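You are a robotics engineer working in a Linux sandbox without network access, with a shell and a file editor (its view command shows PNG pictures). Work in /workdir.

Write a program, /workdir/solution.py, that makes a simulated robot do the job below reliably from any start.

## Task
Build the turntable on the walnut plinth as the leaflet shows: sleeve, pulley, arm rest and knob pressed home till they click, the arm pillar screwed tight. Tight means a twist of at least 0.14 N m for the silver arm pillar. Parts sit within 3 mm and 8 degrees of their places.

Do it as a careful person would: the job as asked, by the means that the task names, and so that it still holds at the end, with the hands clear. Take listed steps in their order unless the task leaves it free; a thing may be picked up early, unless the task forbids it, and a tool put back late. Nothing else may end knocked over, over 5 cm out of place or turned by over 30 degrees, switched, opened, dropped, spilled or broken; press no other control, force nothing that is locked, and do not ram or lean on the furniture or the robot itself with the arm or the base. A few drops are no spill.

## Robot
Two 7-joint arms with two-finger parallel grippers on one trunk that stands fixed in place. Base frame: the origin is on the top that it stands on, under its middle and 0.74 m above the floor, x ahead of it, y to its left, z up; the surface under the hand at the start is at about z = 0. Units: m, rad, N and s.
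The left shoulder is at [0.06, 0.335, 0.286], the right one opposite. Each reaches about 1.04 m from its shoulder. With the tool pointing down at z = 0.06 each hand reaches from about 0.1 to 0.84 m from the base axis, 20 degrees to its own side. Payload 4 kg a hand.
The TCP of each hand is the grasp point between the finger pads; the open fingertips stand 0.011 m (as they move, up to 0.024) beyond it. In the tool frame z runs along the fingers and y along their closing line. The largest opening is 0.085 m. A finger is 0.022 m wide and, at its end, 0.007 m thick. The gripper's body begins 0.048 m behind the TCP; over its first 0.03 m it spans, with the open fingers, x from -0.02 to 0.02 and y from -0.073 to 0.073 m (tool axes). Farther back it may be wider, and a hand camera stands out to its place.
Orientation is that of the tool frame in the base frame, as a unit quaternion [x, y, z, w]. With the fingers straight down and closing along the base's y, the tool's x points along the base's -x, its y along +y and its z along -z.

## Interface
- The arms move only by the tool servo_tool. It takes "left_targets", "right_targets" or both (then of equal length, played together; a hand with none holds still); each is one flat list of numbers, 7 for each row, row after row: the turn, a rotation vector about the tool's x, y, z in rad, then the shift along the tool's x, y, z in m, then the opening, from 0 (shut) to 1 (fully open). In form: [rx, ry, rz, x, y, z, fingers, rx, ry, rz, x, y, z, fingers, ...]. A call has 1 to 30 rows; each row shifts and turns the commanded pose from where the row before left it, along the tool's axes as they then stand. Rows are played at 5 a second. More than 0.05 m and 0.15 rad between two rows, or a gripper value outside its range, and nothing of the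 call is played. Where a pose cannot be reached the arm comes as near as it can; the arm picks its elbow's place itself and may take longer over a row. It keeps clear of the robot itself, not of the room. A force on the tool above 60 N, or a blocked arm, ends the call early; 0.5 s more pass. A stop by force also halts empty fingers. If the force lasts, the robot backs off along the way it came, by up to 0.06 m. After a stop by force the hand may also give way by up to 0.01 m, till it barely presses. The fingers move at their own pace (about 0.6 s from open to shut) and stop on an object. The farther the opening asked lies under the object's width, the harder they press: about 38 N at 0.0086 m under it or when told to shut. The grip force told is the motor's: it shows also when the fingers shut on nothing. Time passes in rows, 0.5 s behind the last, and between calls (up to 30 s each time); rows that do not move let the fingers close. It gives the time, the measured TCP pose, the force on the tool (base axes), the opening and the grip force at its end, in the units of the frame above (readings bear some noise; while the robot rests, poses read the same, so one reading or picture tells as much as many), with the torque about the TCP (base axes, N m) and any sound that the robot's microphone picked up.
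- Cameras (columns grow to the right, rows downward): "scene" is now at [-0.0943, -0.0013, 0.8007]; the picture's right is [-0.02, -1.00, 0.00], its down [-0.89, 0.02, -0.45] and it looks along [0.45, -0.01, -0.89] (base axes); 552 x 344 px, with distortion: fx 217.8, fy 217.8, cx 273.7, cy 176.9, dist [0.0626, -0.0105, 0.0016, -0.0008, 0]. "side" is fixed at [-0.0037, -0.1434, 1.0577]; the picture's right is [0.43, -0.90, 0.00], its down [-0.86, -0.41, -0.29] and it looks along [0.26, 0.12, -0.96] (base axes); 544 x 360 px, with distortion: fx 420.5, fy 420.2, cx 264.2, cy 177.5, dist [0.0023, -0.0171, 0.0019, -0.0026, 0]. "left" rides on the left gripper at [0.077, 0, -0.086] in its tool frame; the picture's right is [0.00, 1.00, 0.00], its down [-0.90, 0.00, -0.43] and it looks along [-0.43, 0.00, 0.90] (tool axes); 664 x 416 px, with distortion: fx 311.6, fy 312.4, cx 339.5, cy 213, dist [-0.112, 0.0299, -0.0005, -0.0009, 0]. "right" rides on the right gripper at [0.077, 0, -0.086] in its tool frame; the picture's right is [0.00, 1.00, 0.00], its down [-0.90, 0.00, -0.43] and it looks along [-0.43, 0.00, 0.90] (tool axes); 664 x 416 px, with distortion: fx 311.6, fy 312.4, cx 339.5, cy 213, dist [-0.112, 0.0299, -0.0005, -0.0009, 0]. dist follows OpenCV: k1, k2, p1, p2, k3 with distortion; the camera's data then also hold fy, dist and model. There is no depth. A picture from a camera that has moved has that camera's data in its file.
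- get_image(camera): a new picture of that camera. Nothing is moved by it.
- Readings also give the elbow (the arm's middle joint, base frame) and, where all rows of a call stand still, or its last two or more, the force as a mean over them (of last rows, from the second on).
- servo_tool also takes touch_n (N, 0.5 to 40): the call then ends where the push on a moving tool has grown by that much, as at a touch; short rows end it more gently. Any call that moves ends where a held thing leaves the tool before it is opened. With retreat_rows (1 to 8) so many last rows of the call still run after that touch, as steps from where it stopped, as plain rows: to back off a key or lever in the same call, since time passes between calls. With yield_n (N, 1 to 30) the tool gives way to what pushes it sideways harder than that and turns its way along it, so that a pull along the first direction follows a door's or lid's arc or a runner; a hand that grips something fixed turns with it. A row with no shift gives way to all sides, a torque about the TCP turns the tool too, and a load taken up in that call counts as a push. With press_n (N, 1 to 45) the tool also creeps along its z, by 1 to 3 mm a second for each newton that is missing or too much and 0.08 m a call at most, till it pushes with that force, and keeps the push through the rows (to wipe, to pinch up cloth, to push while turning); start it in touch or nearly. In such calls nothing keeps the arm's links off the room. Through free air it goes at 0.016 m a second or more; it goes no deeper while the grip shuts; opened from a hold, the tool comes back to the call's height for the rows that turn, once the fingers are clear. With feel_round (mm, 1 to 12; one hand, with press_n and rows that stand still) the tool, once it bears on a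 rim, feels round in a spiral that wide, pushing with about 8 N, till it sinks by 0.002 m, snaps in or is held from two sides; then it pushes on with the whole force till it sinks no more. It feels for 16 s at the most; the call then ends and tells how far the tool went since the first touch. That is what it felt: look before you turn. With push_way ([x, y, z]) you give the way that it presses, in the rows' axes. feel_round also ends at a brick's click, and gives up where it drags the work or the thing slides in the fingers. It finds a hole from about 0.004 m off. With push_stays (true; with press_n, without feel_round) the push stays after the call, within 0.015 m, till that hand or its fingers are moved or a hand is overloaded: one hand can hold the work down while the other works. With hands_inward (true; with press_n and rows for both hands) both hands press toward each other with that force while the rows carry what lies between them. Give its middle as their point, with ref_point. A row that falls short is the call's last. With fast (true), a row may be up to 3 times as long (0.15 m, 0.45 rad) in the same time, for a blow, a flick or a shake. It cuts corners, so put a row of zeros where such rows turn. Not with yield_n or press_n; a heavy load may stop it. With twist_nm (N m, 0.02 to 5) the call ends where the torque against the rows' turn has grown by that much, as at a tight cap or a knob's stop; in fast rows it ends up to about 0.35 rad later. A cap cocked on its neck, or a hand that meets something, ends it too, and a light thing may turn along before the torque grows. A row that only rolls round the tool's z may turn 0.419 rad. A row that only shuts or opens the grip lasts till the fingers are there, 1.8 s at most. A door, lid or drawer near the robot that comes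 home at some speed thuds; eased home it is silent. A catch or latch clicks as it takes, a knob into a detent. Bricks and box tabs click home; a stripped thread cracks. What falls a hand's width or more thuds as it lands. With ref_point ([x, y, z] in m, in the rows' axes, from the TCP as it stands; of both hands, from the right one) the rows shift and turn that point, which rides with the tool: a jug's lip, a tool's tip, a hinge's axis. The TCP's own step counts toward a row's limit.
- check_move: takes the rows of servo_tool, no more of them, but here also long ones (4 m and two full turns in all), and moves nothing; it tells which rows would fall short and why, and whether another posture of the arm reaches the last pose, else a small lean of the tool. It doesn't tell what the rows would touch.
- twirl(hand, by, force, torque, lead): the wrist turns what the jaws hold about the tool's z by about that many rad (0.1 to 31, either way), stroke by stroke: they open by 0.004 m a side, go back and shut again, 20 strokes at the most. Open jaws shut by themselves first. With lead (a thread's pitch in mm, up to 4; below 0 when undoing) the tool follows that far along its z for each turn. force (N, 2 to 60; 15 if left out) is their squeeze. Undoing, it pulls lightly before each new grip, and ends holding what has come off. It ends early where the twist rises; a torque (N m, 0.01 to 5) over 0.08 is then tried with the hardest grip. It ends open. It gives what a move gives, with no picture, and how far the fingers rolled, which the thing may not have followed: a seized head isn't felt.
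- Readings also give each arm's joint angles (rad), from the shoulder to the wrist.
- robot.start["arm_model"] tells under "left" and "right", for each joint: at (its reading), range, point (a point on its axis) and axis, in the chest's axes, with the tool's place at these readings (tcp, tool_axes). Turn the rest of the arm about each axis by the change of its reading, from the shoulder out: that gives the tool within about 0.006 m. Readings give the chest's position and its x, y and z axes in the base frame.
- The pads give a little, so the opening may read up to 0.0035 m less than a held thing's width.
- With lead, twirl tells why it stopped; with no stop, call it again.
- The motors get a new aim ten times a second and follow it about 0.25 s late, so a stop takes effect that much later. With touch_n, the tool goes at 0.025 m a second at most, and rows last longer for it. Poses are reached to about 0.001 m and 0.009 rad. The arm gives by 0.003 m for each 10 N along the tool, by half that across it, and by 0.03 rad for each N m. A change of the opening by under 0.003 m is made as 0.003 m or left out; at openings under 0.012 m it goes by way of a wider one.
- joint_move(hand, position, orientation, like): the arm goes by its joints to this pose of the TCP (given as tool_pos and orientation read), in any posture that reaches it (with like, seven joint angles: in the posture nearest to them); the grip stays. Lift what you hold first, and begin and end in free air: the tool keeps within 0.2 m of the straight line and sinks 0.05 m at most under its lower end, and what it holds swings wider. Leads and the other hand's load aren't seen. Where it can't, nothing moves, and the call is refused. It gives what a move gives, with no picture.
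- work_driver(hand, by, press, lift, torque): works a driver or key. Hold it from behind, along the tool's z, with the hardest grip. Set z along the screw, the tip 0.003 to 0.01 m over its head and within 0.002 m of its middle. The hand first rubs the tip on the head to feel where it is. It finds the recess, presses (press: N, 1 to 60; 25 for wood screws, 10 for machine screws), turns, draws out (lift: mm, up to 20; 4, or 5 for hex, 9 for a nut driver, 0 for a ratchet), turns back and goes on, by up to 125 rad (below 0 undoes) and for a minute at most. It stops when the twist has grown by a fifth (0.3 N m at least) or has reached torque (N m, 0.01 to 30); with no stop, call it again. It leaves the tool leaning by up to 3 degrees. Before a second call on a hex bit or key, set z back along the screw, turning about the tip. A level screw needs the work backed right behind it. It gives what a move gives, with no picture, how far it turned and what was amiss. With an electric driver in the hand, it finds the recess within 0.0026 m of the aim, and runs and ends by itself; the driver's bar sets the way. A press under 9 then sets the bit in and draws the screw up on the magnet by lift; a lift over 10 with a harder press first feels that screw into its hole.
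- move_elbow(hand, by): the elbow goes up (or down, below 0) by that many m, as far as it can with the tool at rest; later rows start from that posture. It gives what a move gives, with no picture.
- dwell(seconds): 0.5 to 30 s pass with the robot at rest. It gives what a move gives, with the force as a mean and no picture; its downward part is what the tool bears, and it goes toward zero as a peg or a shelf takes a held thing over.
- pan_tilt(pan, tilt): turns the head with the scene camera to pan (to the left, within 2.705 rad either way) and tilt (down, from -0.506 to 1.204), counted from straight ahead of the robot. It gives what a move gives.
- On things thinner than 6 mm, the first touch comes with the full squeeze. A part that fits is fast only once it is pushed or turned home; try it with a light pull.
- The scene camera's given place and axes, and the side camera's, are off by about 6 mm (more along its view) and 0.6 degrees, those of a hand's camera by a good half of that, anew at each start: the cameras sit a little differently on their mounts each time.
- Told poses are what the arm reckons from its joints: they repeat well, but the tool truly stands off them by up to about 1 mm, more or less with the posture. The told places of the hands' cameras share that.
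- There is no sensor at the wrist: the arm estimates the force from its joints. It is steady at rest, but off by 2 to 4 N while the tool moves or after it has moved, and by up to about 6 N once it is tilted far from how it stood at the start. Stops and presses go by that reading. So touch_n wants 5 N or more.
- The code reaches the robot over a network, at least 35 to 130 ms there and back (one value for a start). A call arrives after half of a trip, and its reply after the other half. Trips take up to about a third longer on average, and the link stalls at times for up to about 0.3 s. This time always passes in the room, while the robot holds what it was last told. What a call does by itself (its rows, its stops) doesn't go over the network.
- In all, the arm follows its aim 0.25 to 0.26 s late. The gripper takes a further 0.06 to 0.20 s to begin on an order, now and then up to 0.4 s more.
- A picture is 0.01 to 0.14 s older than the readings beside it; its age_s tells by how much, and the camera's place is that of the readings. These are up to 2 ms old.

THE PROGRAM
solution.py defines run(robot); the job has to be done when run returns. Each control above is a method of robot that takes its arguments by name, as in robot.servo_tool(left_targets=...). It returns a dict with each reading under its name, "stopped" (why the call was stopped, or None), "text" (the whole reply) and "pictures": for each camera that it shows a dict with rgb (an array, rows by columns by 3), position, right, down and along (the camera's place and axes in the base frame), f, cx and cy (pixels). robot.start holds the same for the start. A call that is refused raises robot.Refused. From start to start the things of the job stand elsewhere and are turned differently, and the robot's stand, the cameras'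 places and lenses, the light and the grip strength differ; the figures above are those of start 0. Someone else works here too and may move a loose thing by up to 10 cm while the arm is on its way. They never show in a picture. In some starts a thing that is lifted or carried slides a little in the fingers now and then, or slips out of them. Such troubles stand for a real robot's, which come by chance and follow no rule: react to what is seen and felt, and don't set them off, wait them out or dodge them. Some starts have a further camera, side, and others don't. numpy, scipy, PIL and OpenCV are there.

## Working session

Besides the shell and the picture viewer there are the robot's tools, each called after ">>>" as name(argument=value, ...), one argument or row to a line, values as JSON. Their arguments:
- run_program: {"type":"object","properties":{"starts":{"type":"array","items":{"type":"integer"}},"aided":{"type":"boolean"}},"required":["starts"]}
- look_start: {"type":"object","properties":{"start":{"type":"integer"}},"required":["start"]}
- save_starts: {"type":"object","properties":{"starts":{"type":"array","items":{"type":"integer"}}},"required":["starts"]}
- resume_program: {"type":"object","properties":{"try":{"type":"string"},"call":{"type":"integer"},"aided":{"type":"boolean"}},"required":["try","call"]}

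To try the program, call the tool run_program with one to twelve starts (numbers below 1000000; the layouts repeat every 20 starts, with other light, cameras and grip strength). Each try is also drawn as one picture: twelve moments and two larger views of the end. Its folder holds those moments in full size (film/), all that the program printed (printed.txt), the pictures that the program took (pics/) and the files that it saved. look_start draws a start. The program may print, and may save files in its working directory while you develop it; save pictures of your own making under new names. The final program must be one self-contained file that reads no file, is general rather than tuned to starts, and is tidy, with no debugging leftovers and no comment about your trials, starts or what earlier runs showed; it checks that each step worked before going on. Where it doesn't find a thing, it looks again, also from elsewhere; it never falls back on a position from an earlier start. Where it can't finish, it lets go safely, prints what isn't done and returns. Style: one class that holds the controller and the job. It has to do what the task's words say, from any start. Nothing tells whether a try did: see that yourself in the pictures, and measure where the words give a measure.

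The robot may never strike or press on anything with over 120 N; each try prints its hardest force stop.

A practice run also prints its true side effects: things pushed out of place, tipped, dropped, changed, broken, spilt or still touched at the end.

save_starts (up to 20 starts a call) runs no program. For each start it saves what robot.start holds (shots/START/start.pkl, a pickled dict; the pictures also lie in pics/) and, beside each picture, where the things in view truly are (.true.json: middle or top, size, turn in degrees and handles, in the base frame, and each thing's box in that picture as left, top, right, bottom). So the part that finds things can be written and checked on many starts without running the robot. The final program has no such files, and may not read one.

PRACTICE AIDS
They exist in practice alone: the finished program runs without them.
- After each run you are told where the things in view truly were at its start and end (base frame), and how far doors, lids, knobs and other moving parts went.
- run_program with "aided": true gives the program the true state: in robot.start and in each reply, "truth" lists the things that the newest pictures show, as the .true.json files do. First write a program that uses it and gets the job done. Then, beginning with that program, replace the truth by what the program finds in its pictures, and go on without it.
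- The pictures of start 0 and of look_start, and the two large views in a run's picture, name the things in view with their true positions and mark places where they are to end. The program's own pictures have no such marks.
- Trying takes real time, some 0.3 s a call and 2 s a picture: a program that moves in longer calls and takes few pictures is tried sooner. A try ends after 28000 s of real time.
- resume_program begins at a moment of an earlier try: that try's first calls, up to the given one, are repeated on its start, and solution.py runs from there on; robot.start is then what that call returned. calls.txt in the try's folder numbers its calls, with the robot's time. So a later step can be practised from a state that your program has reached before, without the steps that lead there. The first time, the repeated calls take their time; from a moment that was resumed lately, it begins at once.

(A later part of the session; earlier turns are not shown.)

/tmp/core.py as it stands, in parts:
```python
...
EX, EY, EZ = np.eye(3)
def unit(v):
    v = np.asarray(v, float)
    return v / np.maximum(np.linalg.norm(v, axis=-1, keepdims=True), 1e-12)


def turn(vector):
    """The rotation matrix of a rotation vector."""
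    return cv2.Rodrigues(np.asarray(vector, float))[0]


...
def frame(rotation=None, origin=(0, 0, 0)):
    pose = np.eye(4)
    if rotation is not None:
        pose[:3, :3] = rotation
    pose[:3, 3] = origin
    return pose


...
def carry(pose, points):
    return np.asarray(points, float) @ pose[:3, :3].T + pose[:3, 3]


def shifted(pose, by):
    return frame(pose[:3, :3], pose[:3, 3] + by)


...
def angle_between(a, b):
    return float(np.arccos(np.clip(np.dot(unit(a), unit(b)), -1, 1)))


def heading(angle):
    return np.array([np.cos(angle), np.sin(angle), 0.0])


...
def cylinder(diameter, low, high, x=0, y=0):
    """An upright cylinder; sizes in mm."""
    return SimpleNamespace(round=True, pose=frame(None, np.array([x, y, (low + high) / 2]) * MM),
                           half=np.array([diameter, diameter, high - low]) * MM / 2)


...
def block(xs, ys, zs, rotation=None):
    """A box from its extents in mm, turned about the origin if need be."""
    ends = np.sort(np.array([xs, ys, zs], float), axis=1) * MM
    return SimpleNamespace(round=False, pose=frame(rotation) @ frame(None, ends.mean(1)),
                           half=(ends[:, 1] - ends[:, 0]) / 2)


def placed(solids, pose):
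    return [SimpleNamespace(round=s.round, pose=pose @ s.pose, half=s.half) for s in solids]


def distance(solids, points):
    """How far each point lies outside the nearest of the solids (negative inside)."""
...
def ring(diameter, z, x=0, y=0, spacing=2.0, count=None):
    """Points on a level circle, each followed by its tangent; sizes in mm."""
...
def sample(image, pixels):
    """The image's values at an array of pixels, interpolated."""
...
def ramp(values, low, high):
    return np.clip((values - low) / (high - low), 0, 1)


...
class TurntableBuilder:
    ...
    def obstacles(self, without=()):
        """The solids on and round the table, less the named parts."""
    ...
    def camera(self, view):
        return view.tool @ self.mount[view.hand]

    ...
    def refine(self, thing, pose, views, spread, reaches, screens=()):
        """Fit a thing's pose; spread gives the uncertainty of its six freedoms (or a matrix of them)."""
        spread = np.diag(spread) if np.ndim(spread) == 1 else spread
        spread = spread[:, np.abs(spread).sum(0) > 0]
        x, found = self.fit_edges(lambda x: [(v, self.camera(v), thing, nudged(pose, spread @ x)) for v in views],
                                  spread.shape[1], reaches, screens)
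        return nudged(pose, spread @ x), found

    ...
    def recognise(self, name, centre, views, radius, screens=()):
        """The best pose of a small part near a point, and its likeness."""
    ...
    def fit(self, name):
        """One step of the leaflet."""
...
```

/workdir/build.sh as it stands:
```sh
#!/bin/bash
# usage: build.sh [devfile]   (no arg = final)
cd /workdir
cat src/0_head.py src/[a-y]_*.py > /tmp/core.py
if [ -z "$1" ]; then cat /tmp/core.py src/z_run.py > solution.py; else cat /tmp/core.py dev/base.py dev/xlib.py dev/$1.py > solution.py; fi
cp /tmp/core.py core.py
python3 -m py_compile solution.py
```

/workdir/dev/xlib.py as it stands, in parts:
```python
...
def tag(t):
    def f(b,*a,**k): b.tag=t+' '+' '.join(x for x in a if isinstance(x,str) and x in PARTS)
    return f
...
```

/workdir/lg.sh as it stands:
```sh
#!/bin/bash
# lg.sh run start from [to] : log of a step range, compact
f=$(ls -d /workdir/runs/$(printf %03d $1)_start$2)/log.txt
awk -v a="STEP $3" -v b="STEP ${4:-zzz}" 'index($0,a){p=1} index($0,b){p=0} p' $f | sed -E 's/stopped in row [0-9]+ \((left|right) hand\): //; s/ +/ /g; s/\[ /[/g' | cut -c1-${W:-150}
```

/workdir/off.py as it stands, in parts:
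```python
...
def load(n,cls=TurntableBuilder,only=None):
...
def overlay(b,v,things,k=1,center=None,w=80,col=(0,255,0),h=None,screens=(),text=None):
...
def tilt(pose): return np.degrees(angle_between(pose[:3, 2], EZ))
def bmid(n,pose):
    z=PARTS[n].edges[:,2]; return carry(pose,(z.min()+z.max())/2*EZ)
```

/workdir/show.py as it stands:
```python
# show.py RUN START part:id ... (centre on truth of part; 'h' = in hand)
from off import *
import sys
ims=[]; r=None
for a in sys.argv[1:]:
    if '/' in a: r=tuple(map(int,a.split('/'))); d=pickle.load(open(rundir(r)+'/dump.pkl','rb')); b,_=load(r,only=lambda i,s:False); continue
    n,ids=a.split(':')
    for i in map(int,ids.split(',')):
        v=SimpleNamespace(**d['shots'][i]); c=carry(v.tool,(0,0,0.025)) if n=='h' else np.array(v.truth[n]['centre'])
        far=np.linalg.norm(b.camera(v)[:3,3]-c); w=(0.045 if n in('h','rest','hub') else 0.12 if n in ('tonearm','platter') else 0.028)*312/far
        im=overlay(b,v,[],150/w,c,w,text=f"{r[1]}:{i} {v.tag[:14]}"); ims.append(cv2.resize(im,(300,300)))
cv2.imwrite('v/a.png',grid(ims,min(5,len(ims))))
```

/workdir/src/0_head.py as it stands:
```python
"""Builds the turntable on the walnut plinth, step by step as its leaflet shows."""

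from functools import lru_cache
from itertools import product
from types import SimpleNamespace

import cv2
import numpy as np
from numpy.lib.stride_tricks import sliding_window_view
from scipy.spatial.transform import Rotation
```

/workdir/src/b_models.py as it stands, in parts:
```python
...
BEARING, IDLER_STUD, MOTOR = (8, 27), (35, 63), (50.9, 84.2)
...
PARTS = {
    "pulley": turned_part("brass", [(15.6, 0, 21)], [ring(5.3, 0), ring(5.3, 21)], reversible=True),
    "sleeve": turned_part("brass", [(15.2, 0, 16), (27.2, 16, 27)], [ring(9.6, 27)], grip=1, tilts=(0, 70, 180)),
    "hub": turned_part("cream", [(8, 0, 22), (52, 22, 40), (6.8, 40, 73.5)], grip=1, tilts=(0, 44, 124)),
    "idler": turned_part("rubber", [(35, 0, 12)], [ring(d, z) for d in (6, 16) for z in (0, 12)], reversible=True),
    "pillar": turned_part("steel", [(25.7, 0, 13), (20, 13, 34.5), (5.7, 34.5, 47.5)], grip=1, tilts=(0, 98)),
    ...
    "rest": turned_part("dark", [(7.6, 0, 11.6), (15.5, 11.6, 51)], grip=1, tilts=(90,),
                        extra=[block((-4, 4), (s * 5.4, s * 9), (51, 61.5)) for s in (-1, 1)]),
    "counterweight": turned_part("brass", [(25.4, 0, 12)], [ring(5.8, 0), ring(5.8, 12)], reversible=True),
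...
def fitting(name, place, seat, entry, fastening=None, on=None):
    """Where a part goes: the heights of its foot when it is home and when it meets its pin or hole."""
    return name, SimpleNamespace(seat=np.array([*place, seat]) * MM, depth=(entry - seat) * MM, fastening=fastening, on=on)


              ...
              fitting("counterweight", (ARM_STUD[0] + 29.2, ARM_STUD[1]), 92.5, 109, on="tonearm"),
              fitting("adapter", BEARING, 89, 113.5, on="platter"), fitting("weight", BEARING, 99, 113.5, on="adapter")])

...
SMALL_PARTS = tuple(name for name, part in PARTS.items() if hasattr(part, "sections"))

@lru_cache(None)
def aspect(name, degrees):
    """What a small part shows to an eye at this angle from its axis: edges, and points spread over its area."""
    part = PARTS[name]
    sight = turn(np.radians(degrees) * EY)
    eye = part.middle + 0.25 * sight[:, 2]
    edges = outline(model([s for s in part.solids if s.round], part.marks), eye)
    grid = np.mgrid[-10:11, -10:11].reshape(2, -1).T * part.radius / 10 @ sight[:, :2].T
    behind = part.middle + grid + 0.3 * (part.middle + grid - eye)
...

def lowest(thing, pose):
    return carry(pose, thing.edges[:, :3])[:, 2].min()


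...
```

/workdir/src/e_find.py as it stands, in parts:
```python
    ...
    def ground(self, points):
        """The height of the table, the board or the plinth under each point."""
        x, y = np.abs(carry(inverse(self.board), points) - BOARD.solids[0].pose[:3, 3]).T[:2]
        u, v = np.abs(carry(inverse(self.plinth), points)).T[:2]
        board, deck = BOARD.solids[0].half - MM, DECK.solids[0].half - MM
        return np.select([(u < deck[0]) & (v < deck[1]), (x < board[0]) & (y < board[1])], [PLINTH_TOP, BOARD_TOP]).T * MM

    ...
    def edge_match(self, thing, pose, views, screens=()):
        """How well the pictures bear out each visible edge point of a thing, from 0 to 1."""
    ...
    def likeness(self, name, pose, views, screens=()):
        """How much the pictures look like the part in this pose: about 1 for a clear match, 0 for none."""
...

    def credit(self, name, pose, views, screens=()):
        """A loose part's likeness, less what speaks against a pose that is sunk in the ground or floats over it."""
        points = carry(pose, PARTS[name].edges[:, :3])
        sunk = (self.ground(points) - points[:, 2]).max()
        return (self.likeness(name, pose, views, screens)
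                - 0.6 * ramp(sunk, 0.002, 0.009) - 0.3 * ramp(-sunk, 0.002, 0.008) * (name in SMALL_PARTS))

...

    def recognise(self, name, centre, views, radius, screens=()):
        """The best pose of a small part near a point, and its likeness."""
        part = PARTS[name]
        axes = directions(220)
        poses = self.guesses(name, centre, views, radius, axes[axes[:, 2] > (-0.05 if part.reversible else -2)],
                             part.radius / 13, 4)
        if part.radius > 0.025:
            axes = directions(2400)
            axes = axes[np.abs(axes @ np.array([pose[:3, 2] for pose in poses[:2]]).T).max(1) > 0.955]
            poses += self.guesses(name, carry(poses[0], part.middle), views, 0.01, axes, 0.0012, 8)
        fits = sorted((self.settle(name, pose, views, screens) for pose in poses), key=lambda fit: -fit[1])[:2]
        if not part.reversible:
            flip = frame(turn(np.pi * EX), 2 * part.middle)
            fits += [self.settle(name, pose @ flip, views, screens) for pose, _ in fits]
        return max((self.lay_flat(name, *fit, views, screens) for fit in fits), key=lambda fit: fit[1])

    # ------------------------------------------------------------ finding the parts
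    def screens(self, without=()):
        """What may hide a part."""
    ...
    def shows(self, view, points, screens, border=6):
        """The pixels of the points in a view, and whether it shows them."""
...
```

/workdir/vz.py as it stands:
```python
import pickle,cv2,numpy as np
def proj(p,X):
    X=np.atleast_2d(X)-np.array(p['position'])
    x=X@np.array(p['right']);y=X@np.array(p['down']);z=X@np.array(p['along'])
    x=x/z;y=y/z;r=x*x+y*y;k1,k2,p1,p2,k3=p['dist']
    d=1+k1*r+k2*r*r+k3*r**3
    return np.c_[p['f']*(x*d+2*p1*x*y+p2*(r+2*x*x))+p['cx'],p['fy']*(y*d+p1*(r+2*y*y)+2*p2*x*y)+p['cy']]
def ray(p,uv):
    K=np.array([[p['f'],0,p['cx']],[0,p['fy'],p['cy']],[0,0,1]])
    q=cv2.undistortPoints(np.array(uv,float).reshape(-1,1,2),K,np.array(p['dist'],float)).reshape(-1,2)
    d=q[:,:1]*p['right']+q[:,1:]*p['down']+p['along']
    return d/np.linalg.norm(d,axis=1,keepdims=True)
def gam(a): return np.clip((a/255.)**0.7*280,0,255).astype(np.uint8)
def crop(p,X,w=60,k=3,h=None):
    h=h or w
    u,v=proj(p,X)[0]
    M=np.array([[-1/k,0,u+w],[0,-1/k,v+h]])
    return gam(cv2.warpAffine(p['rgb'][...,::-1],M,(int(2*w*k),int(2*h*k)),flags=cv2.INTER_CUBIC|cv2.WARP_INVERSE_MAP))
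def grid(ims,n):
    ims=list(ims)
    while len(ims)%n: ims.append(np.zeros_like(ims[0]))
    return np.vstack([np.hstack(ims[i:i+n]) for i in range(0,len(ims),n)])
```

View /workdir/v/a.png

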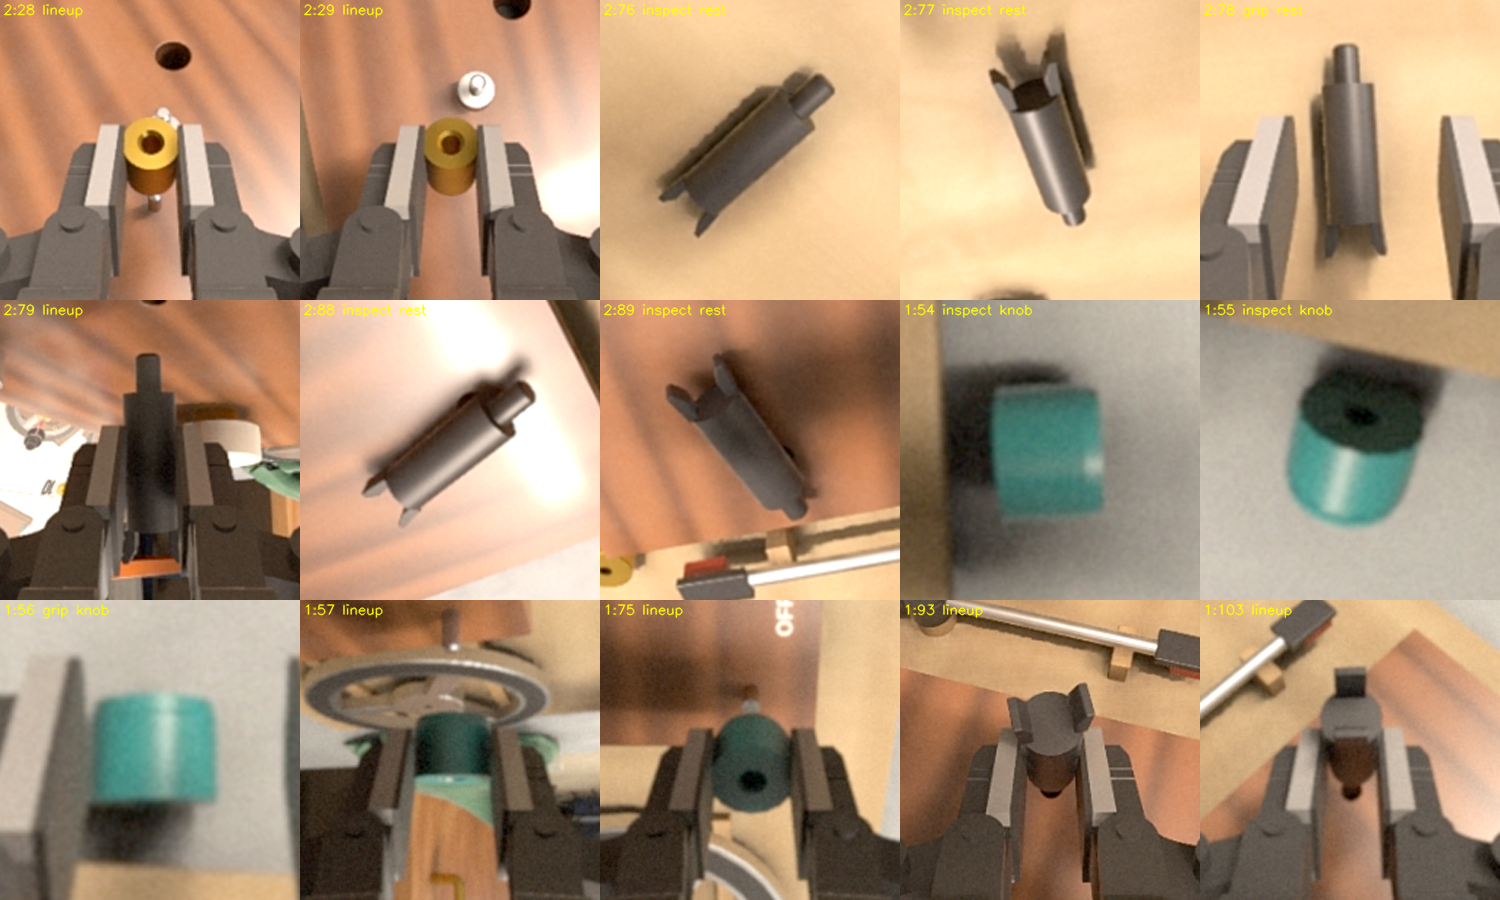

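```bash
cd /workdir && python3 show.py 20/1 rest:94,95,96,97,98; cp v/a.png v/b.png; ./lg.sh 20 1 rest | grep -v -e drift -e 'plinth \[' | tail -42; ./lg.sh 20 0 rest platter | grep -v drift; python3 - <<'E'
import pickle
d=pickle.load(open('/workdir/runs/020_start1/dump.pkl','rb'))
for i in range(93,100): t=d['shots'][i]['truth']['rest']; print(i,d['shots'][i]['n'],t['centre'],t['foot_top_z'],t['tilt'],t['yaw'])
E
```

```text
[749 1262s v140] lower2.6/15 l [-30.8 -110.6 44.7] F [-6.1, -1.2, 18.0] w 0.0158 
[753 1269s v140] plan rest 6 l1.2/2>-0 [-0. -0. 46.6] 34
[754 1269s v141] there rest False -0.08 err[26.9 3.1 16.4] tilt2/90
[754 1269s v141] REPORT rest: the rest is no longer where it was
[768 1282s v145] found rest 0.56 err[1. -0.1 1. ] tilt90/90
[774 1289s v147] inspect rest err[1.1 -0.4 -0.1] tilt90/90
[777 1302s v147] plan rest 1 l6.4/38>52 [-2.8 0. 24.8] 32
[778 1302s v148] there rest True 0.9 
[783 1307s v148] gripped l [-86.6 -112.9 59.2] F [1.4, -2.9, 2.9] w 0.0158 
[787 1315s v149] inhand [0.3 0.4 0.2] [-0.7 -0.3 -0.4] 0.59 err[1.1 0. 1. ] tilt0/1
[790 1318s v149] lower12.5/6 l [-29.3 -111.7 51.3] F [-1.0, -3.3, 2.0] w 0.0158 touch
[791 1320s v149] lower8.7/8 l [-29.4 -111.6 51.2] F [-1.4, -1.6, 1.8] w 0.0158 touch
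[792 1323s v149] servo_tool l [-29.7 -111.8 41.5] F [-0.3, -2.1, 2.9] w 0.0158 the left tool went since the first touch: [0.0003, 0.0003, -0.0101] | i
[793 1324s v149] lower-1.1/10 l [-29.8 -111.6 42.3] F [-0.8, -2.4, 1.8] w 0.0158 
[797 1331s v149] plan rest 6 l1.2/1>-0 [-0. 0. 46.6] 34
[798 1331s v150] there rest True 0.73 
[802 1336s v150] gripped l [-30.8 -111.8 42.3] F [0.8, -3.8, -0.6] w 0.0182 
[810 1347s v150] pressed 20 maxF 19.1 
[814 1355s v150] plan rest 6 l1.1/0>-0 [0. 0. 54.4] 0
[818 1360s v151] lower18.9/6 l [-28.7 -110.5 122.3] F [1.0, -2.2, 1.5] w 0.0 touch
[819 1360s v151] lower4.5/8 l [-28.8 -110.9 121.9] F [1.3, -2.3, 8.4] w 0.0 
[819 1360s v151] REPORT rest: the rest is not on its place
[822 1364s v151] NOTE servo_tool heard: thud
[833 1373s v155] found rest 0.09 err[2.2 0.4 -5.2] tilt90/89
[839 1380s v157] inspect rest GONE
[846 1388s v159] found rest 0.54 err[0.5 -1. 1. ] tilt90/89
[852 1397s v161] inspect rest err[0.5 -0.4 1.1] tilt90/89
[857 1413s v161] plan rest 3 r6.2/60>-30 [6. -0. 18.] 20
[858 1413s v162] there rest True 0.93 
[863 1419s v162] gripped r [-29.1 -84.9 60.3] F [-2.9, 2.5, 5.1] w 0.0158 
[867 1427s v163] inhand [1.5 0.7 0.3] [-1. 1.7 0.9] 0.46 err[0.7 -0.1 0.9] tilt2/1
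[869 1430s v163] lower13.0/6 r [-29.6 -112.5 42.1] F [0.7, 0.0, 1.9] w 0.0158 
[877 1449s v163] plan rest 5 l1.5/0>-0 [0. 0. 46.6] 34
[878 1449s v164] there rest True 0.54 
[883 1456s v164] gripped l [-29. -111.8 42.1] F [0.0, -2.7, 0.8] w 0.0182 
[891 1467s v164] pressed 20 maxF 18.6 
[895 1471s v164] plan rest 6 l1.1/0>-0 [0. 0. 54.4] 0
[898 1475s v165] lower18.3/6 l [-28.8 -112.3 122.1] F [0.1, -2.1, 1.1] w 0.0 touch
[899 1476s v165] lower4.4/8 l [-29. -112.9 121.9] F [0.9, -0.9, 7.9] w 0.0 
[899 1476s v165] REPORT rest: the rest is not on its place
[899 1476s v165] REPORT Not done: rest, platter, tonearm, counterweight, adapter, weight (the rest is not on its place).
[902 1485s v165] real 2188
[314 543s v60] == STEP rest
[320 554s v62] inspect rest err[-0.1 -0.1 -0.3] tilt90/90
[320 554s v62] plan rest 0 None None None
[325 573s v62] plan rest 15 l10.8/8>-0 [-2. 0. 21.] 32
[326 573s v63] there rest True 0.82 
[331 579s v63] gripped l [-126.2 -432.5 7.7] F [-1.3, 2.0, 1.9] w 0.0156 
[335 589s v63] lower33.8/5 l [-29.6 -116.4 58.9] F [-0.7, 0.9, 2.4] w 0.0156 touch
[337 591s v63] put l [-50.6 -95. 131.4] F [0.6, 1.0, -0.2] w 0.0264 
[343 597s v65] inspect rest err[-0.1 -0.1 0.6] tilt90/90
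[349 620s v65] plan rest 5 l8.5/32>-60 [8.4 0. 21.9] 32
[350 620s v66] there rest True 0.33 
[356 627s v66] gripped l [-28.3 -115.9 59.7] F [1.7, 4.0, 0.3] w 0.016 
[361 636s v67] inhand [0.3 -0.1 0.1] [1.9 -0.2 -0.7] 0.28 err[-0.2 -0.7 0.9] tilt1/1
[363 638s v67] lower12.0/6 l [-29.5 -112.8 51.2] F [-1.6, 0.9, 0.2] w 0.0156 touch
[364 640s v67] lower9.7/8 l [-29.7 -113. 42. ] F [-2.2, 1.5, 0.4] w 0.0156 
[368 646s v67] plan rest 6 l1.1/0>-0 [-0. -0. 46.6] 34
[369 646s v68] there rest True 0.62 
[372 649s v68] gripped l [-29. -112.5 42. ] F [0.5, 1.7, 0.2] w 0.018 
[380 660s v68] pressed 20 maxF 18.9 
[384 668s v68] plan rest 6 l1.1/0>-0 [0. 0. 54.4] 0
[388 671s v69] lower18.8/6 l [-28.7 -112.9 125.5] F [-0.1, 1.5, 0.9] w 0.0 touch
[389 672s v69] NOTE servo_tool heard: snap | touch
[389 672s v69] lower8.7/8 l [-29.2 -113. 125. ] F [0.0, 1.2, -1.0] w 0.0 heard: snap | touch
[389 672s v69] proud rest 1.2
[390 673s v69] pressed 50 maxF 1.6 heard: snap
[394 676s v70] there rest True 0.69 
[394 676s v70] verify rest [-30.3 -111.9 40.6] err[-0.4 0.4 1.3] tilt0/0
[394 676s v70] == DONE rest rest [-29.91 -112.31 70. ] z[39. 101.] tilt0 yaw91.0
93 523 [0.266, -0.131, 0.103] [0.072, 0.134] 0 27.0
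94 534 [0.267, -0.132, 0.071] [0.04, 0.102] 0 27.0
95 550 [0.266, -0.132, 0.071] [0.04, 0.102] 0 90.0
96 559 [0.254, -0.101, 0.059] [0.05, 0.069] 89 89.0
97 562 [0.254, -0.101, 0.059] [0.05, 0.069] 89 89.0
98 566 [0.254, -0.101, 0.059] [0.05, 0.069] 89 89.0
99 569 [0.254, -0.101, 0.059] [0.05, 0.069] 89 89.0
```

View /workdir/v/b.png

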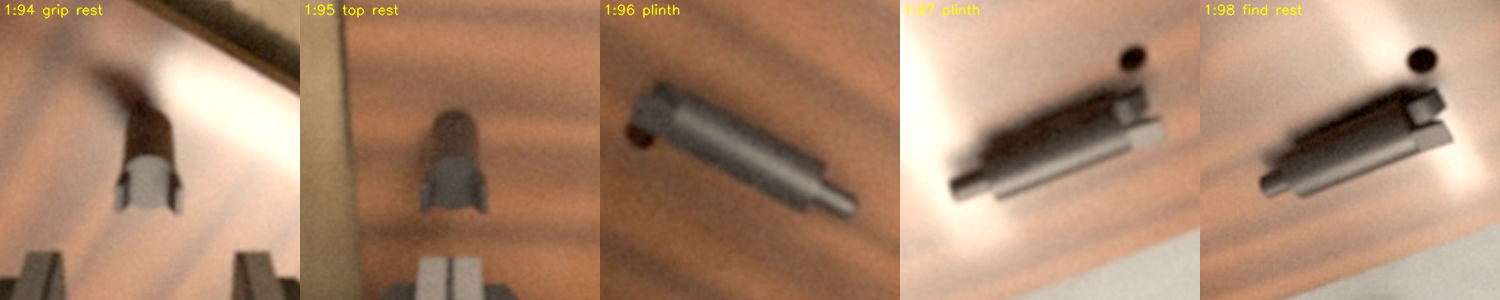

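```bash
cd /workdir && W=260 ./lg.sh 20 11 pulley | grep -v -e drift -e 'plinth \[' -e there -e lower -e verify -e twirl | head -70; W=260 ./lg.sh 20 1 sleeve hub | grep -v -e drift -e there -e lower| head -12
```

```text
[77 106s v22] == STEP pulley
[80 126s v22] inspect pulley GONE
[81 126s v22] found pulley 0.0 err[-8. -2. 2.] tilt0/90
[87 144s v23] unwind True [2.79 -1.25 1.66 1.91 1.28 1.38 1.62] [0.44 0.36 0.01 1.64 -0.01 1.15 2.71]
[90 150s v24] inspect pulley err[0.1 -0.3 -0.2] tilt90/90
[90 150s v24] plan pulley 0 None None None
[90 150s v24] plan pulley 0 None None None
[90 150s v24] REPORT pulley: no hand can bring the pulley to its place
[100 170s v26] inspect pulley GONE
[101 170s v26] found pulley 0.0 err[-8. -2. 2.] tilt0/90
[108 185s v28] inspect pulley err[-0.1 -0.5 -0.2] tilt90/90
[108 185s v28] plan pulley 0 None None None
[110 190s v28] plan pulley 112 r10.6/6>-0 [-5. 0. 21.3] 25
[115 195s v29] gripped r [155.5 -110.8 7.8] F [-0.7, 0.8, 2.4] w 0.0209 
[121 206s v29] put r [72.9 -19.1 130.3] F [0.4, 0.9, -1.0] w 0.0324 
[127 211s v31] inspect pulley err[0. 0. -0.3] tilt90/90
[129 215s v31] plan pulley 9 r5.5/45>-45 [0.4 0. 26.9] 32
[135 220s v32] gripped r [75.3 -30.4 58.7] F [0.1, 1.0, 0.4] w 0.0161 
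[139 228s v33] inhand [3.3 0.4 0.8] [-0. 9.7 -0. ] 0.75 err[0.9 -1.6 2.6] tilt10/178
[142 230s v34] inhand [1.7 0.1 2.9] [-0.1 8.1 -0. ] 0.47 err[1.6 -3.3 0.6] tilt8/170
[145 231s v35] inhand [-3.5 0. 0.1] [0. -8. 0.] 0.42 err[-0.2 -1.7 -1.5] tilt8/162
[145 231s v35] REPORT pulley: the pulley keeps shifting in the fingers
[155 241s v38] inhand [3.8 -0.1 -0.6] [-0. 7.9 -0. ] 0.46 err[2.1 -2.4 0.6] tilt8/170
[158 242s v39] inhand [-0.2 0. 0. ] [0. -0.3 0. ] 0.4 err[2.1 -2.7 0.7] tilt0/162
[162 257s v39] servo_tool r [52.6 82.1 56.3] F [0.5, 2.2, 0.3] w 0.0161 the right tool went since the first touch: [0.0017, -0.0025, -0.0109] | it sank and bears again, or is held from two sides
[168 264s v39] pressed 18 maxF 17.7 
[172 269s v39] plan pulley 6 r1.1/0>-0 [0. 0. 34.7] 0
[176 273s v40] proud pulley 0.5
[179 277s v40] NOTE servo_tool heard: snap
[180 278s v40] pressed 50 maxF 22.9 heard: snap
[184 281s v41] == DONE pulley pulley [50.91 84.66 62. ] z[51. 72.] tilt180 yaw35.0
[184 281s v41] == STEP sleeve
[190 287s v43] inspect sleeve err[0.3 -0.5 -0.5] tilt0/0
[192 295s v43] plan sleeve 3 None None None
[195 306s v43] plan sleeve 58 l7.0/30>30 [-2.9 0. 16.9] 43
[200 312s v44] gripped l [-190.4 -224.8 0.1] F [0.6, -1.0, -0.8] w 0.0276 
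[206 321s v44] put l [19.6 -37.3 136.6] F [-1.7, 0.4, -1.3] w 0.0384 
[212 327s v46] inspect sleeve err[-0.5 0.5 -0.5] tilt0/0
[214 334s v46] plan sleeve 6 l2.8/0>-0 [-0. 0. 20.4] 43
[218 338s v47] gripped l [8.9 -33.9 51. ] F [-0.9, 0.6, 0.4] w 0.0276 
[222 340s v48] inhand [-1.1 0.2 -0.1] [-0.1 -1.2 0. ] 0.39 err[0.4 -0.6 0.1] tilt1/0
[226 346s v48] NOTE servo_tool heard: snap
[227 347s v48] pressed 18 maxF 13.5 heard: snap
[232 352s v49] == DONE sleeve sleeve [7.96 27.62 49. ] z[35. 62.] tilt0 yaw13.0
[232 352s v49] == STEP hub
[238 360s v51] inspect hub err[-0.2 -0.2 -0.2] tilt0/0
[243 378s v51] plan hub 6 r2.7/0>-0 [-0. 0. 12.7] 68
[249 384s v52] gripped r [176.3 -273.2 0.1] F [-0.7, 0.2, -1.0] w 0.0521 
[253 388s v53] inhand [-0.5 -0.5 -0.2] [0.4 -0.6 0. ] 0.7 err[-0.1 0.1 -0.2] tilt1/1
[261 398s v54] == DONE hub hub [7.96 27.62 77. ] z[40. 114.] tilt0 yaw162.0
[261 398s v54] == STEP idler
[267 406s v56] inspect idler err[-0.7 -0.2 0. ] tilt0/0
[269 409s v56] plan idler 3 r5.6/38>38 [5.6 -0. 21.4] 39
[275 414s v57] gripped r [-225.3 -407.7 -0. ] F [-0.2, -0.8, 3.2] w 0.0355 
[276 416s v57] REPORT idler: the right hand finds no way with the idler
[286 429s v60] inhand [0.2 0.5 -0.1] [0. 1.9 0. ] 0.47 err[1.4 0.4 0.4] tilt1/1
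[295 438s v61] == DONE idler idler [34.27 64.14 68. ] z[62. 74.] tilt0 yaw-157.0
[295 438s v61] == STEP pillar
[301 445s v63] inspect pillar err[-0.3 -0.3 -0.2] tilt0/0
[306 462s v63] plan pillar 3 l2.9/0>-0 [-0. 0. 15.2] 36
[312 468s v64] gripped l [-47.5 -319.2 8.9] F [-0.4, 0.2, 2.2] w 0.0199 
[316 472s v65] inhand [-0.8 0.2 0. ] [-0.2 -0.3 -0. ] 0.48 err[-0.3 -1.2 -0.1] tilt1/0
[327 604s v66] == DONE pillar pillar [57.33 -110.86 75. ] z[51. 99.] tilt0 yaw-74.0
[327 604s v66] == STEP knob
[333 610s v68] inspect knob err[0.1 -0.4 0.3] tilt3/0
[335 613s v68] plan knob 6 l2.9/3>-0 [-0. 0. 19.2] 39
[340 618s v69] gripped l [-21.3 -268.8 9.3] F [-1.0, -0.4, 0.8] w 0.024 
[344 622s v70] inhand [-0.1 0.8 0.1] [-0.2 0.1 0. ] 0.54 err[-0.1 -0.4 0.5] tilt0/3
[351 630s v70] pressed 18 maxF 16.7 
[358 648s v70] plan knob 6 r1.5/0>-0 [0. 0. 33.2] 0
[143 244s v31] == STEP sleeve
[150 256s v33] inspect sleeve err[0.1 0.5 -0.5] tilt0/0
[152 260s v33] plan sleeve 3 l4.6/15>15 [-0.4 0. 22.5] 43
[156 264s v34] gripped l [-141.4 -292.4 9.1] F [0.0, -0.6, 1.5] w 0.0281 
[157 265s v34] REPORT sleeve: the left hand finds no way with the sleeve
[164 272s v36] plinth [0.7 -0.6 0. ] plinth [-0.46 0.34 42. ] z[9. 75.] tilt0 yaw-90.0
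[167 274s v37] inhand [-0.6 0.5 0.1] [0.3 -1.1 -0.1] 0.3 err[-0.5 -0.2 0. ] tilt1/2
[175 284s v37] pressed 18 maxF 16.2 
[180 295s v37] plan sleeve 6 l1.1/0>-0 [0. 0. 29.7] 0
[186 301s v38] proud sleeve 0.7
[190 306s v38] NOTE servo_tool heard: snap
[191 307s v38] pressed 50 maxF 34.8 heard: snap
```

```bash
cd /workdir && cat > t8.py <<'E'
from off import *
ims=[]
for r,ids in (((20,2),(76,77,78)),((20,2),(88,89)),((20,1),(147,146))):
    b,V=load(r,only=lambda i,s:i in ids); b.where={}
    W=[V[i] for i in ids if V[i].truth['rest']['centre']==V[ids[0]].truth['rest']['centre']]
    t=W[0].truth['rest']; c=np.array(t['centre']); p,l=b.recognise('rest',c,W,0.006); print(l,tilt(p),(bmid('rest',p)-c)*1e3,t)
    for v in W:
        far=np.linalg.norm(b.camera(v)[:3,3]-c); w=0.02*312/far
        ims.append(cv2.resize(overlay(b,v,[(PARTS['rest'],p)],190/w,carry(p,(0,0,0.052)),w),(380,380)))
cv2.imwrite('v/a.png',grid(ims,4))
E
python3 t8.py
```

```text
0.5835679394272821 89.99956156969844 [-0.    0.04 -0.25] {'name': 'black arm rest', 'centre': [0.329, -0.07, 0.017], 'size': [0.018, 0.016, 0.062], 'yaw': 90.0, 'tilt': 90, 'foot_top_z': [0.007, 0.027]}
0.4679029769212443 92.39807328012776 [1.28 0.64 2.78] {'name': 'black arm rest', 'centre': [0.311, 0.129, 0.059], 'size': [0.018, 0.016, 0.062], 'yaw': -164.0, 'tilt': 90, 'foot_top_z': [0.05, 0.069]}
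0.748983269737177 89.99981123623523 [1.58 0.5  1.08] {'name': 'black arm rest', 'centre': [0.24, -0.133, 0.059], 'size': [0.018, 0.016, 0.062], 'yaw': 50.0, 'tilt': 90, 'foot_top_z': [0.05, 0.068]}
```

View /workdir/v/a.png

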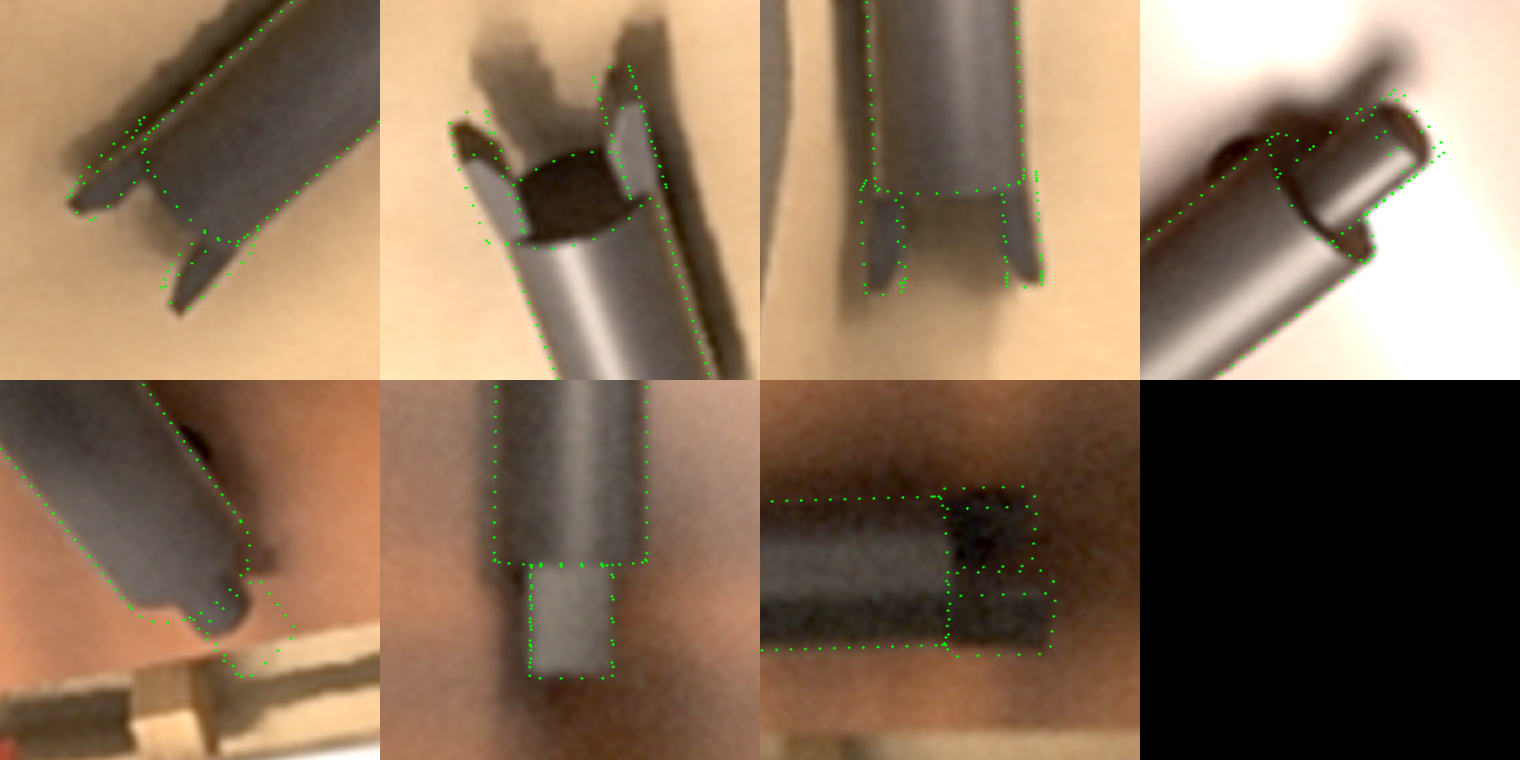

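```bash
cd /workdir && python3 - <<'E'
p='src/b_models.py'; s=open(p).read()
s=s.replace('''extra=[block((-4, 4), (s * 5.4, s * 9), (51, 61.5)) for s in (-1, 1)]),''','''extra=[placed([block((-4, 4), (-1.3, 1.3), (0, 10.6))], frame(turn(-0.16 * s * EX), (0, 0.0062 * s, 0.051)))[0]
                               for s in (-1, 1)]),''')
s=s.replace('fitting("adapter", BEARING, 89, 113.5, on="platter"), fitting("weight", BEARING, 99, 113.5, on="adapter")','fitting("adapter", BEARING, 89.6, 113.5, on="platter"), fitting("weight", BEARING, 99.8, 113.5, on="adapter")')
s=s.replace('''def lowest(thing, pose):''','''@lru_cache(None)
def skin(name):
    """Points all over a small part's round sides."""
    return np.vstack([ring(diameter, z, count=32)[:, :3] for diameter, low, high in PARTS[name].sections
                      for z in np.linspace(low, high, 2 + int((high - low) / 4))])


def lowest(thing, pose):''')
open(p,'w').write(s)

p='src/e_find.py'; s=open(p).read()
a=s.index('    def credit('); z=s.index('    def recognise(')
s=s[:a]+'''    def supported(self, name, pose):
        """Whether a small part could rest in this pose, with its middle over what it touches."""
        points, middle = carry(pose, skin(name)), carry(pose, PARTS[name].middle)
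        near = [s for s in self.obstacles([name]) if distance([s], middle) < PARTS[name].radius + 0.003]
        touching = points[(distance(near, points) < 0.0015) | (distance(self.clutter, points) < 0.015)]
        reach = (touching - middle) @ np.array([heading(k * np.pi / 6) for k in range(12)]).T
        return len(touching) > 0 and reach.max(0).min() > -0.003

    def credit(self, name, pose, views, screens=()):
        """A small part's likeness, less what speaks against a pose that is sunk in the ground or floats over it."""
        points = carry(pose, PARTS[name].edges[:, :3])
        sunk = (self.ground(points) - points[:, 2]).max()
        return (self.likeness(name, pose, views, screens) * (1 if self.supported(name, pose) else 0.75)
                - 0.6 * ramp(sunk, 0.002, 0.009) - 0.2 * ramp(-sunk, 0.003, 0.009))

    def freedoms(self, name, pose, shift, tip):
        """A part's freedoms, as steps of its pose: shifts, tips about its middle and, if it tells, its spin."""
        part = PARTS[name]
        turns = pose[:3, :3] * (tip, tip, 2 * tip * part.keyed)
        return np.block([[shift * np.eye(3), np.cross(pose[:3, :3] @ part.middle, turns.T).T], [np.zeros((3, 3)), turns]])

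    def fit_pose(self, name, pose, views, screens, spread):
        """Fit a small part's pose from a rough one, and its spin about its axis if that tells."""
        part = PARTS[name]
        pose = self.refine(part, pose, views, spread, (4, 3, 2, 2), screens)[0]
        if part.keyed:
            pose = max((pose @ frame(turn(k * np.pi / 10 * EZ)) for k in range(10)),
                       key=lambda p: (self.edge_match(part, p, views, screens) - 0.2).sum())
            pose = self.refine(part, pose, views, spread, (3, 2, 2), screens)[0]
        return pose

    def settle(self, name, pose, views, screens=()):
        """A small part's pose, fitted freely, and its credit."""
        pose = self.fit_pose(name, pose, views, screens, self.freedoms(name, pose, 0.002, 0.1))
        return pose, self.credit(name, pose, views, screens)

    def lay_flat(self, name, pose, views, screens=()):
        """The nearest pose in which a small part rests on a flat top, fitted, and its credit, which counts for more."""
        part = PARTS[name]
        tilt = angle_between(pose[:3, 2], EZ)
        tilts = np.r_[part.tilts, np.pi - part.tilts] if part.reversible else part.tilts
        resting = tilts[np.abs(tilts - tilt).argmin()]
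        rotation = turn((resting - tilt) * unit(np.cross(EZ, pose[:3, 2]) + 1e-9 * EX)) @ pose[:3, :3]
        flat = frame(rotation, carry(pose, part.middle) - rotation @ part.middle)
        points = carry(flat, skin(name))
        gap = (self.ground(points) - points[:, 2]).max()
        if abs(resting - tilt) > 0.35 or abs(gap) > 0.007:
            return pose, -1.0
        spread = np.diag([0.002, 0.002, 0, 0, 0, 0.1 * (0 < resting < np.pi)])
        spread[:3, 5] = np.cross(rotation @ part.middle, spread[3:, 5])
        spread[3:, 2] = 0.2 * part.keyed * flat[:3, 2]
        flat = self.fit_pose(name, shifted(flat, gap * EZ), views, screens, spread)
        return flat, 1.2 * self.credit(name, flat, views, screens)

    def bore_shows(self, name, pose, views, screens):
        """How much darker the middle of a part's foot is than that of its top, as far as the views show these."""
        diameter, low, high = PARTS[name].sections[0]
        signs = []
        for view, (z, side) in product(views, ((low, -1), (high, 1))):
            inner, outer = (carry(pose, ring(d, z, count=12)[:, :3]) for d in (2.5, 0.6 * diameter))
            slant = side * pose[:3, 2] @ unit(self.camera(view)[:3, 3] - inner[0])
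            (inner, _), (outer, seen) = (self.shows(view, points, screens) for points in (inner, outer))
            if slant > 0.4 and seen.all():
                inner, outer = (np.median(sample(view.image, pixels).sum(-1)) + 10 for pixels in (inner, outer))
                signs.append(-side * slant * np.clip(1 - inner / outer - 0.13, -0.13, 0.2))
        return sum(signs)

'''+s[z:]
s=s.replace('''        return max((self.lay_flat(name, *fit, views, screens) for fit in fits), key=lambda fit: fit[1])
''','''        pose, credit = max(fits + [self.lay_flat(name, pose, views, screens) for pose, _ in fits], key=lambda fit: fit[1])
        return self.right_way_up(name, pose, views, screens), credit

    def right_way_up(self, name, pose, views, screens):
        """The knob's ends differ only in the bore: turn its pose over if that shows at its top."""
        if name == "knob" and self.bore_shows(name, pose, views, screens) < 0:
            return pose @ frame(turn(np.pi * EX), 2 * PARTS[name].middle)
        return pose
''')
open(p,'w').write(s)
E
./build.sh a1; cat > bench.py <<'E'
# close-up benchmark: recognise at (noisy) true centre from the 2 close-ups of each part
from off import *
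import sys
R=[(8,s) for s in (31,32,33,34,35,36,37,38,39,29,22,24)]+[(20,s) for s in (0,1,2,11)]
want=sys.argv[1:] or SMALL_PARTS; ims=[]; rng=np.random.default_rng(0); t0=time.time(); stat={}
for r in R:
    b,V=load(r,only=lambda i,s:s['tag'].split(' ')[-1] in want and (r[0]==8 or s['tag'].startswith('inspect'))); V=[v for v in V if v]; b.where={}
    b.clutter=placed([cylinder(190,0,60,37,-540)],b.board)
    G=[]
    for v in V:
        n=v.tag.split(' ')[-1]
        if G and G[-1][0]==n and len(G[-1][1])<2 and v.id==G[-1][1][-1].id+1: G[-1][1].append(v)
        else: G.append((n,[v]))
    for n,W in G:
        if len(W)<2 or n not in W[-1].truth or W[0].truth.get(n)!=W[1].truth[n]: continue
        t=W[-1].truth[n]; c=np.array(t['centre']); S=b.screens()
        p,l=b.recognise(n,c+rng.normal(0,0.001,3),W,0.008,S); e=(bmid(n,p)-c)*1e3; dt=tilt(p)-t['tilt']
        if PARTS[n].reversible: dt=min(abs(dt),abs(180-tilt(p)-t['tilt']))
        stat.setdefault(n,[]).append(l)
        ex=f"bore{b.bore_shows(n,p,W,S):.2f}" if n=='knob' else ''
        if np.linalg.norm(e)>2.2 or abs(dt)>4 or l<0.45 or (n=='knob' and t['tilt']>0): print(r,W[0].id,n,round(l,2),e,round(tilt(p)),t['tilt'],b.supported(n,p),ex)
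        if len(want)==1:
            v=W[0]; far=np.linalg.norm(b.camera(v)[:3,3]-c); w=1.3*PARTS[n].radius*312/far
            ims.append(cv2.resize(overlay(b,v,[(PARTS[n],p)],100/w,c,w,text=f"{r[1]}:{v.id} {l:.2f}"),(200,200)))
print({n:(len(l),round(min(l),2),round(np.median(l),2)) for n,l in stat.items()},round(time.time()-t0))
if ims: cv2.imwrite('v/a.png',grid(ims,7))
E
(python3 bench.py pulley sleeve hub idler pillar knob counterweight adapter weight > /tmp/b1.txt &  python3 bench.py rest; wait; cat /tmp/b1.txt)
```

```text
(8, 33) 13 rest 0.46 [ 2.66 -5.99 -0.27] 90 90 True 
(8, 39) 23 rest 0.15 [ 1.53 -3.15  2.79] 90 97 False 
(20, 1) 111 rest 0.37 [ 2.16 -0.17  3.02] 88 89 False 
(20, 1) 121 rest 0.01 [ 0.   -2.79 -0.32] 90 89 True 
(20, 1) 125 rest 0.1 [-2.09 -3.67 -0.26] 90 89 True 
(20, 1) 129 rest 0.21 [-3.47 -1.72 -0.21] 90 89 True 
(20, 1) 155 rest 0.23 [ 0.55 -0.52 -0.27] 90 89 True 
(20, 1) 159 rest 0.41 [ 0.54 -0.11 -0.28] 90 89 True 
{'rest': (36, np.float64(0.01), np.float64(0.74))} 82
(8, 31) 30 idler 1.34 [-0.78 -0.72 -2.02] 0 0 True 
(8, 24) 29 knob 1.08 [ 0.99 -0.15  0.34] 33 31 True bore0.06
(20, 1) 22 pulley 0.73 [ 0.31 -0.51 -0.4 ] 85 90 True 
(20, 1) 54 knob 1.1 [ 0.16 -0.35 -0.5 ] 90 89 True bore0.12
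(20, 1) 63 knob 0.79 [ 0.47 -0.39  1.08] 178 180 True bore0.30
(20, 1) 72 knob 0.75 [ 0.1  -0.08  1.4 ] 178 180 True bore0.33
(20, 1) 84 knob 0.93 [-0.55  0.75 -0.29] 4 0 True bore0.23
(20, 2) 47 sleeve 1.19 [ 0.84 -1.08 -0.36] 6 0 True 
{'sleeve': (18, np.float64(0.96), np.float64(1.13)), 'weight': (13, np.float64(0.65), np.float64(0.83)), 'pillar': (15, np.float64(0.7), np.float64(0.94)), 'knob': (19, np.float64(0.75), np.float64(1.1)), 'counterweight': (13, np.float64(0.97), np.float64(1.36)), 'adapter': (12, np.float64(1.19), np.float64(1.53)), 'pulley': (21, np.float64(0.68), np.float64(1.03)), 'hub': (16, np.float64(0.93), np.float64(1.47)), 'idler': (16, np.float64(0.73), np.float64(1.22))} 86
```

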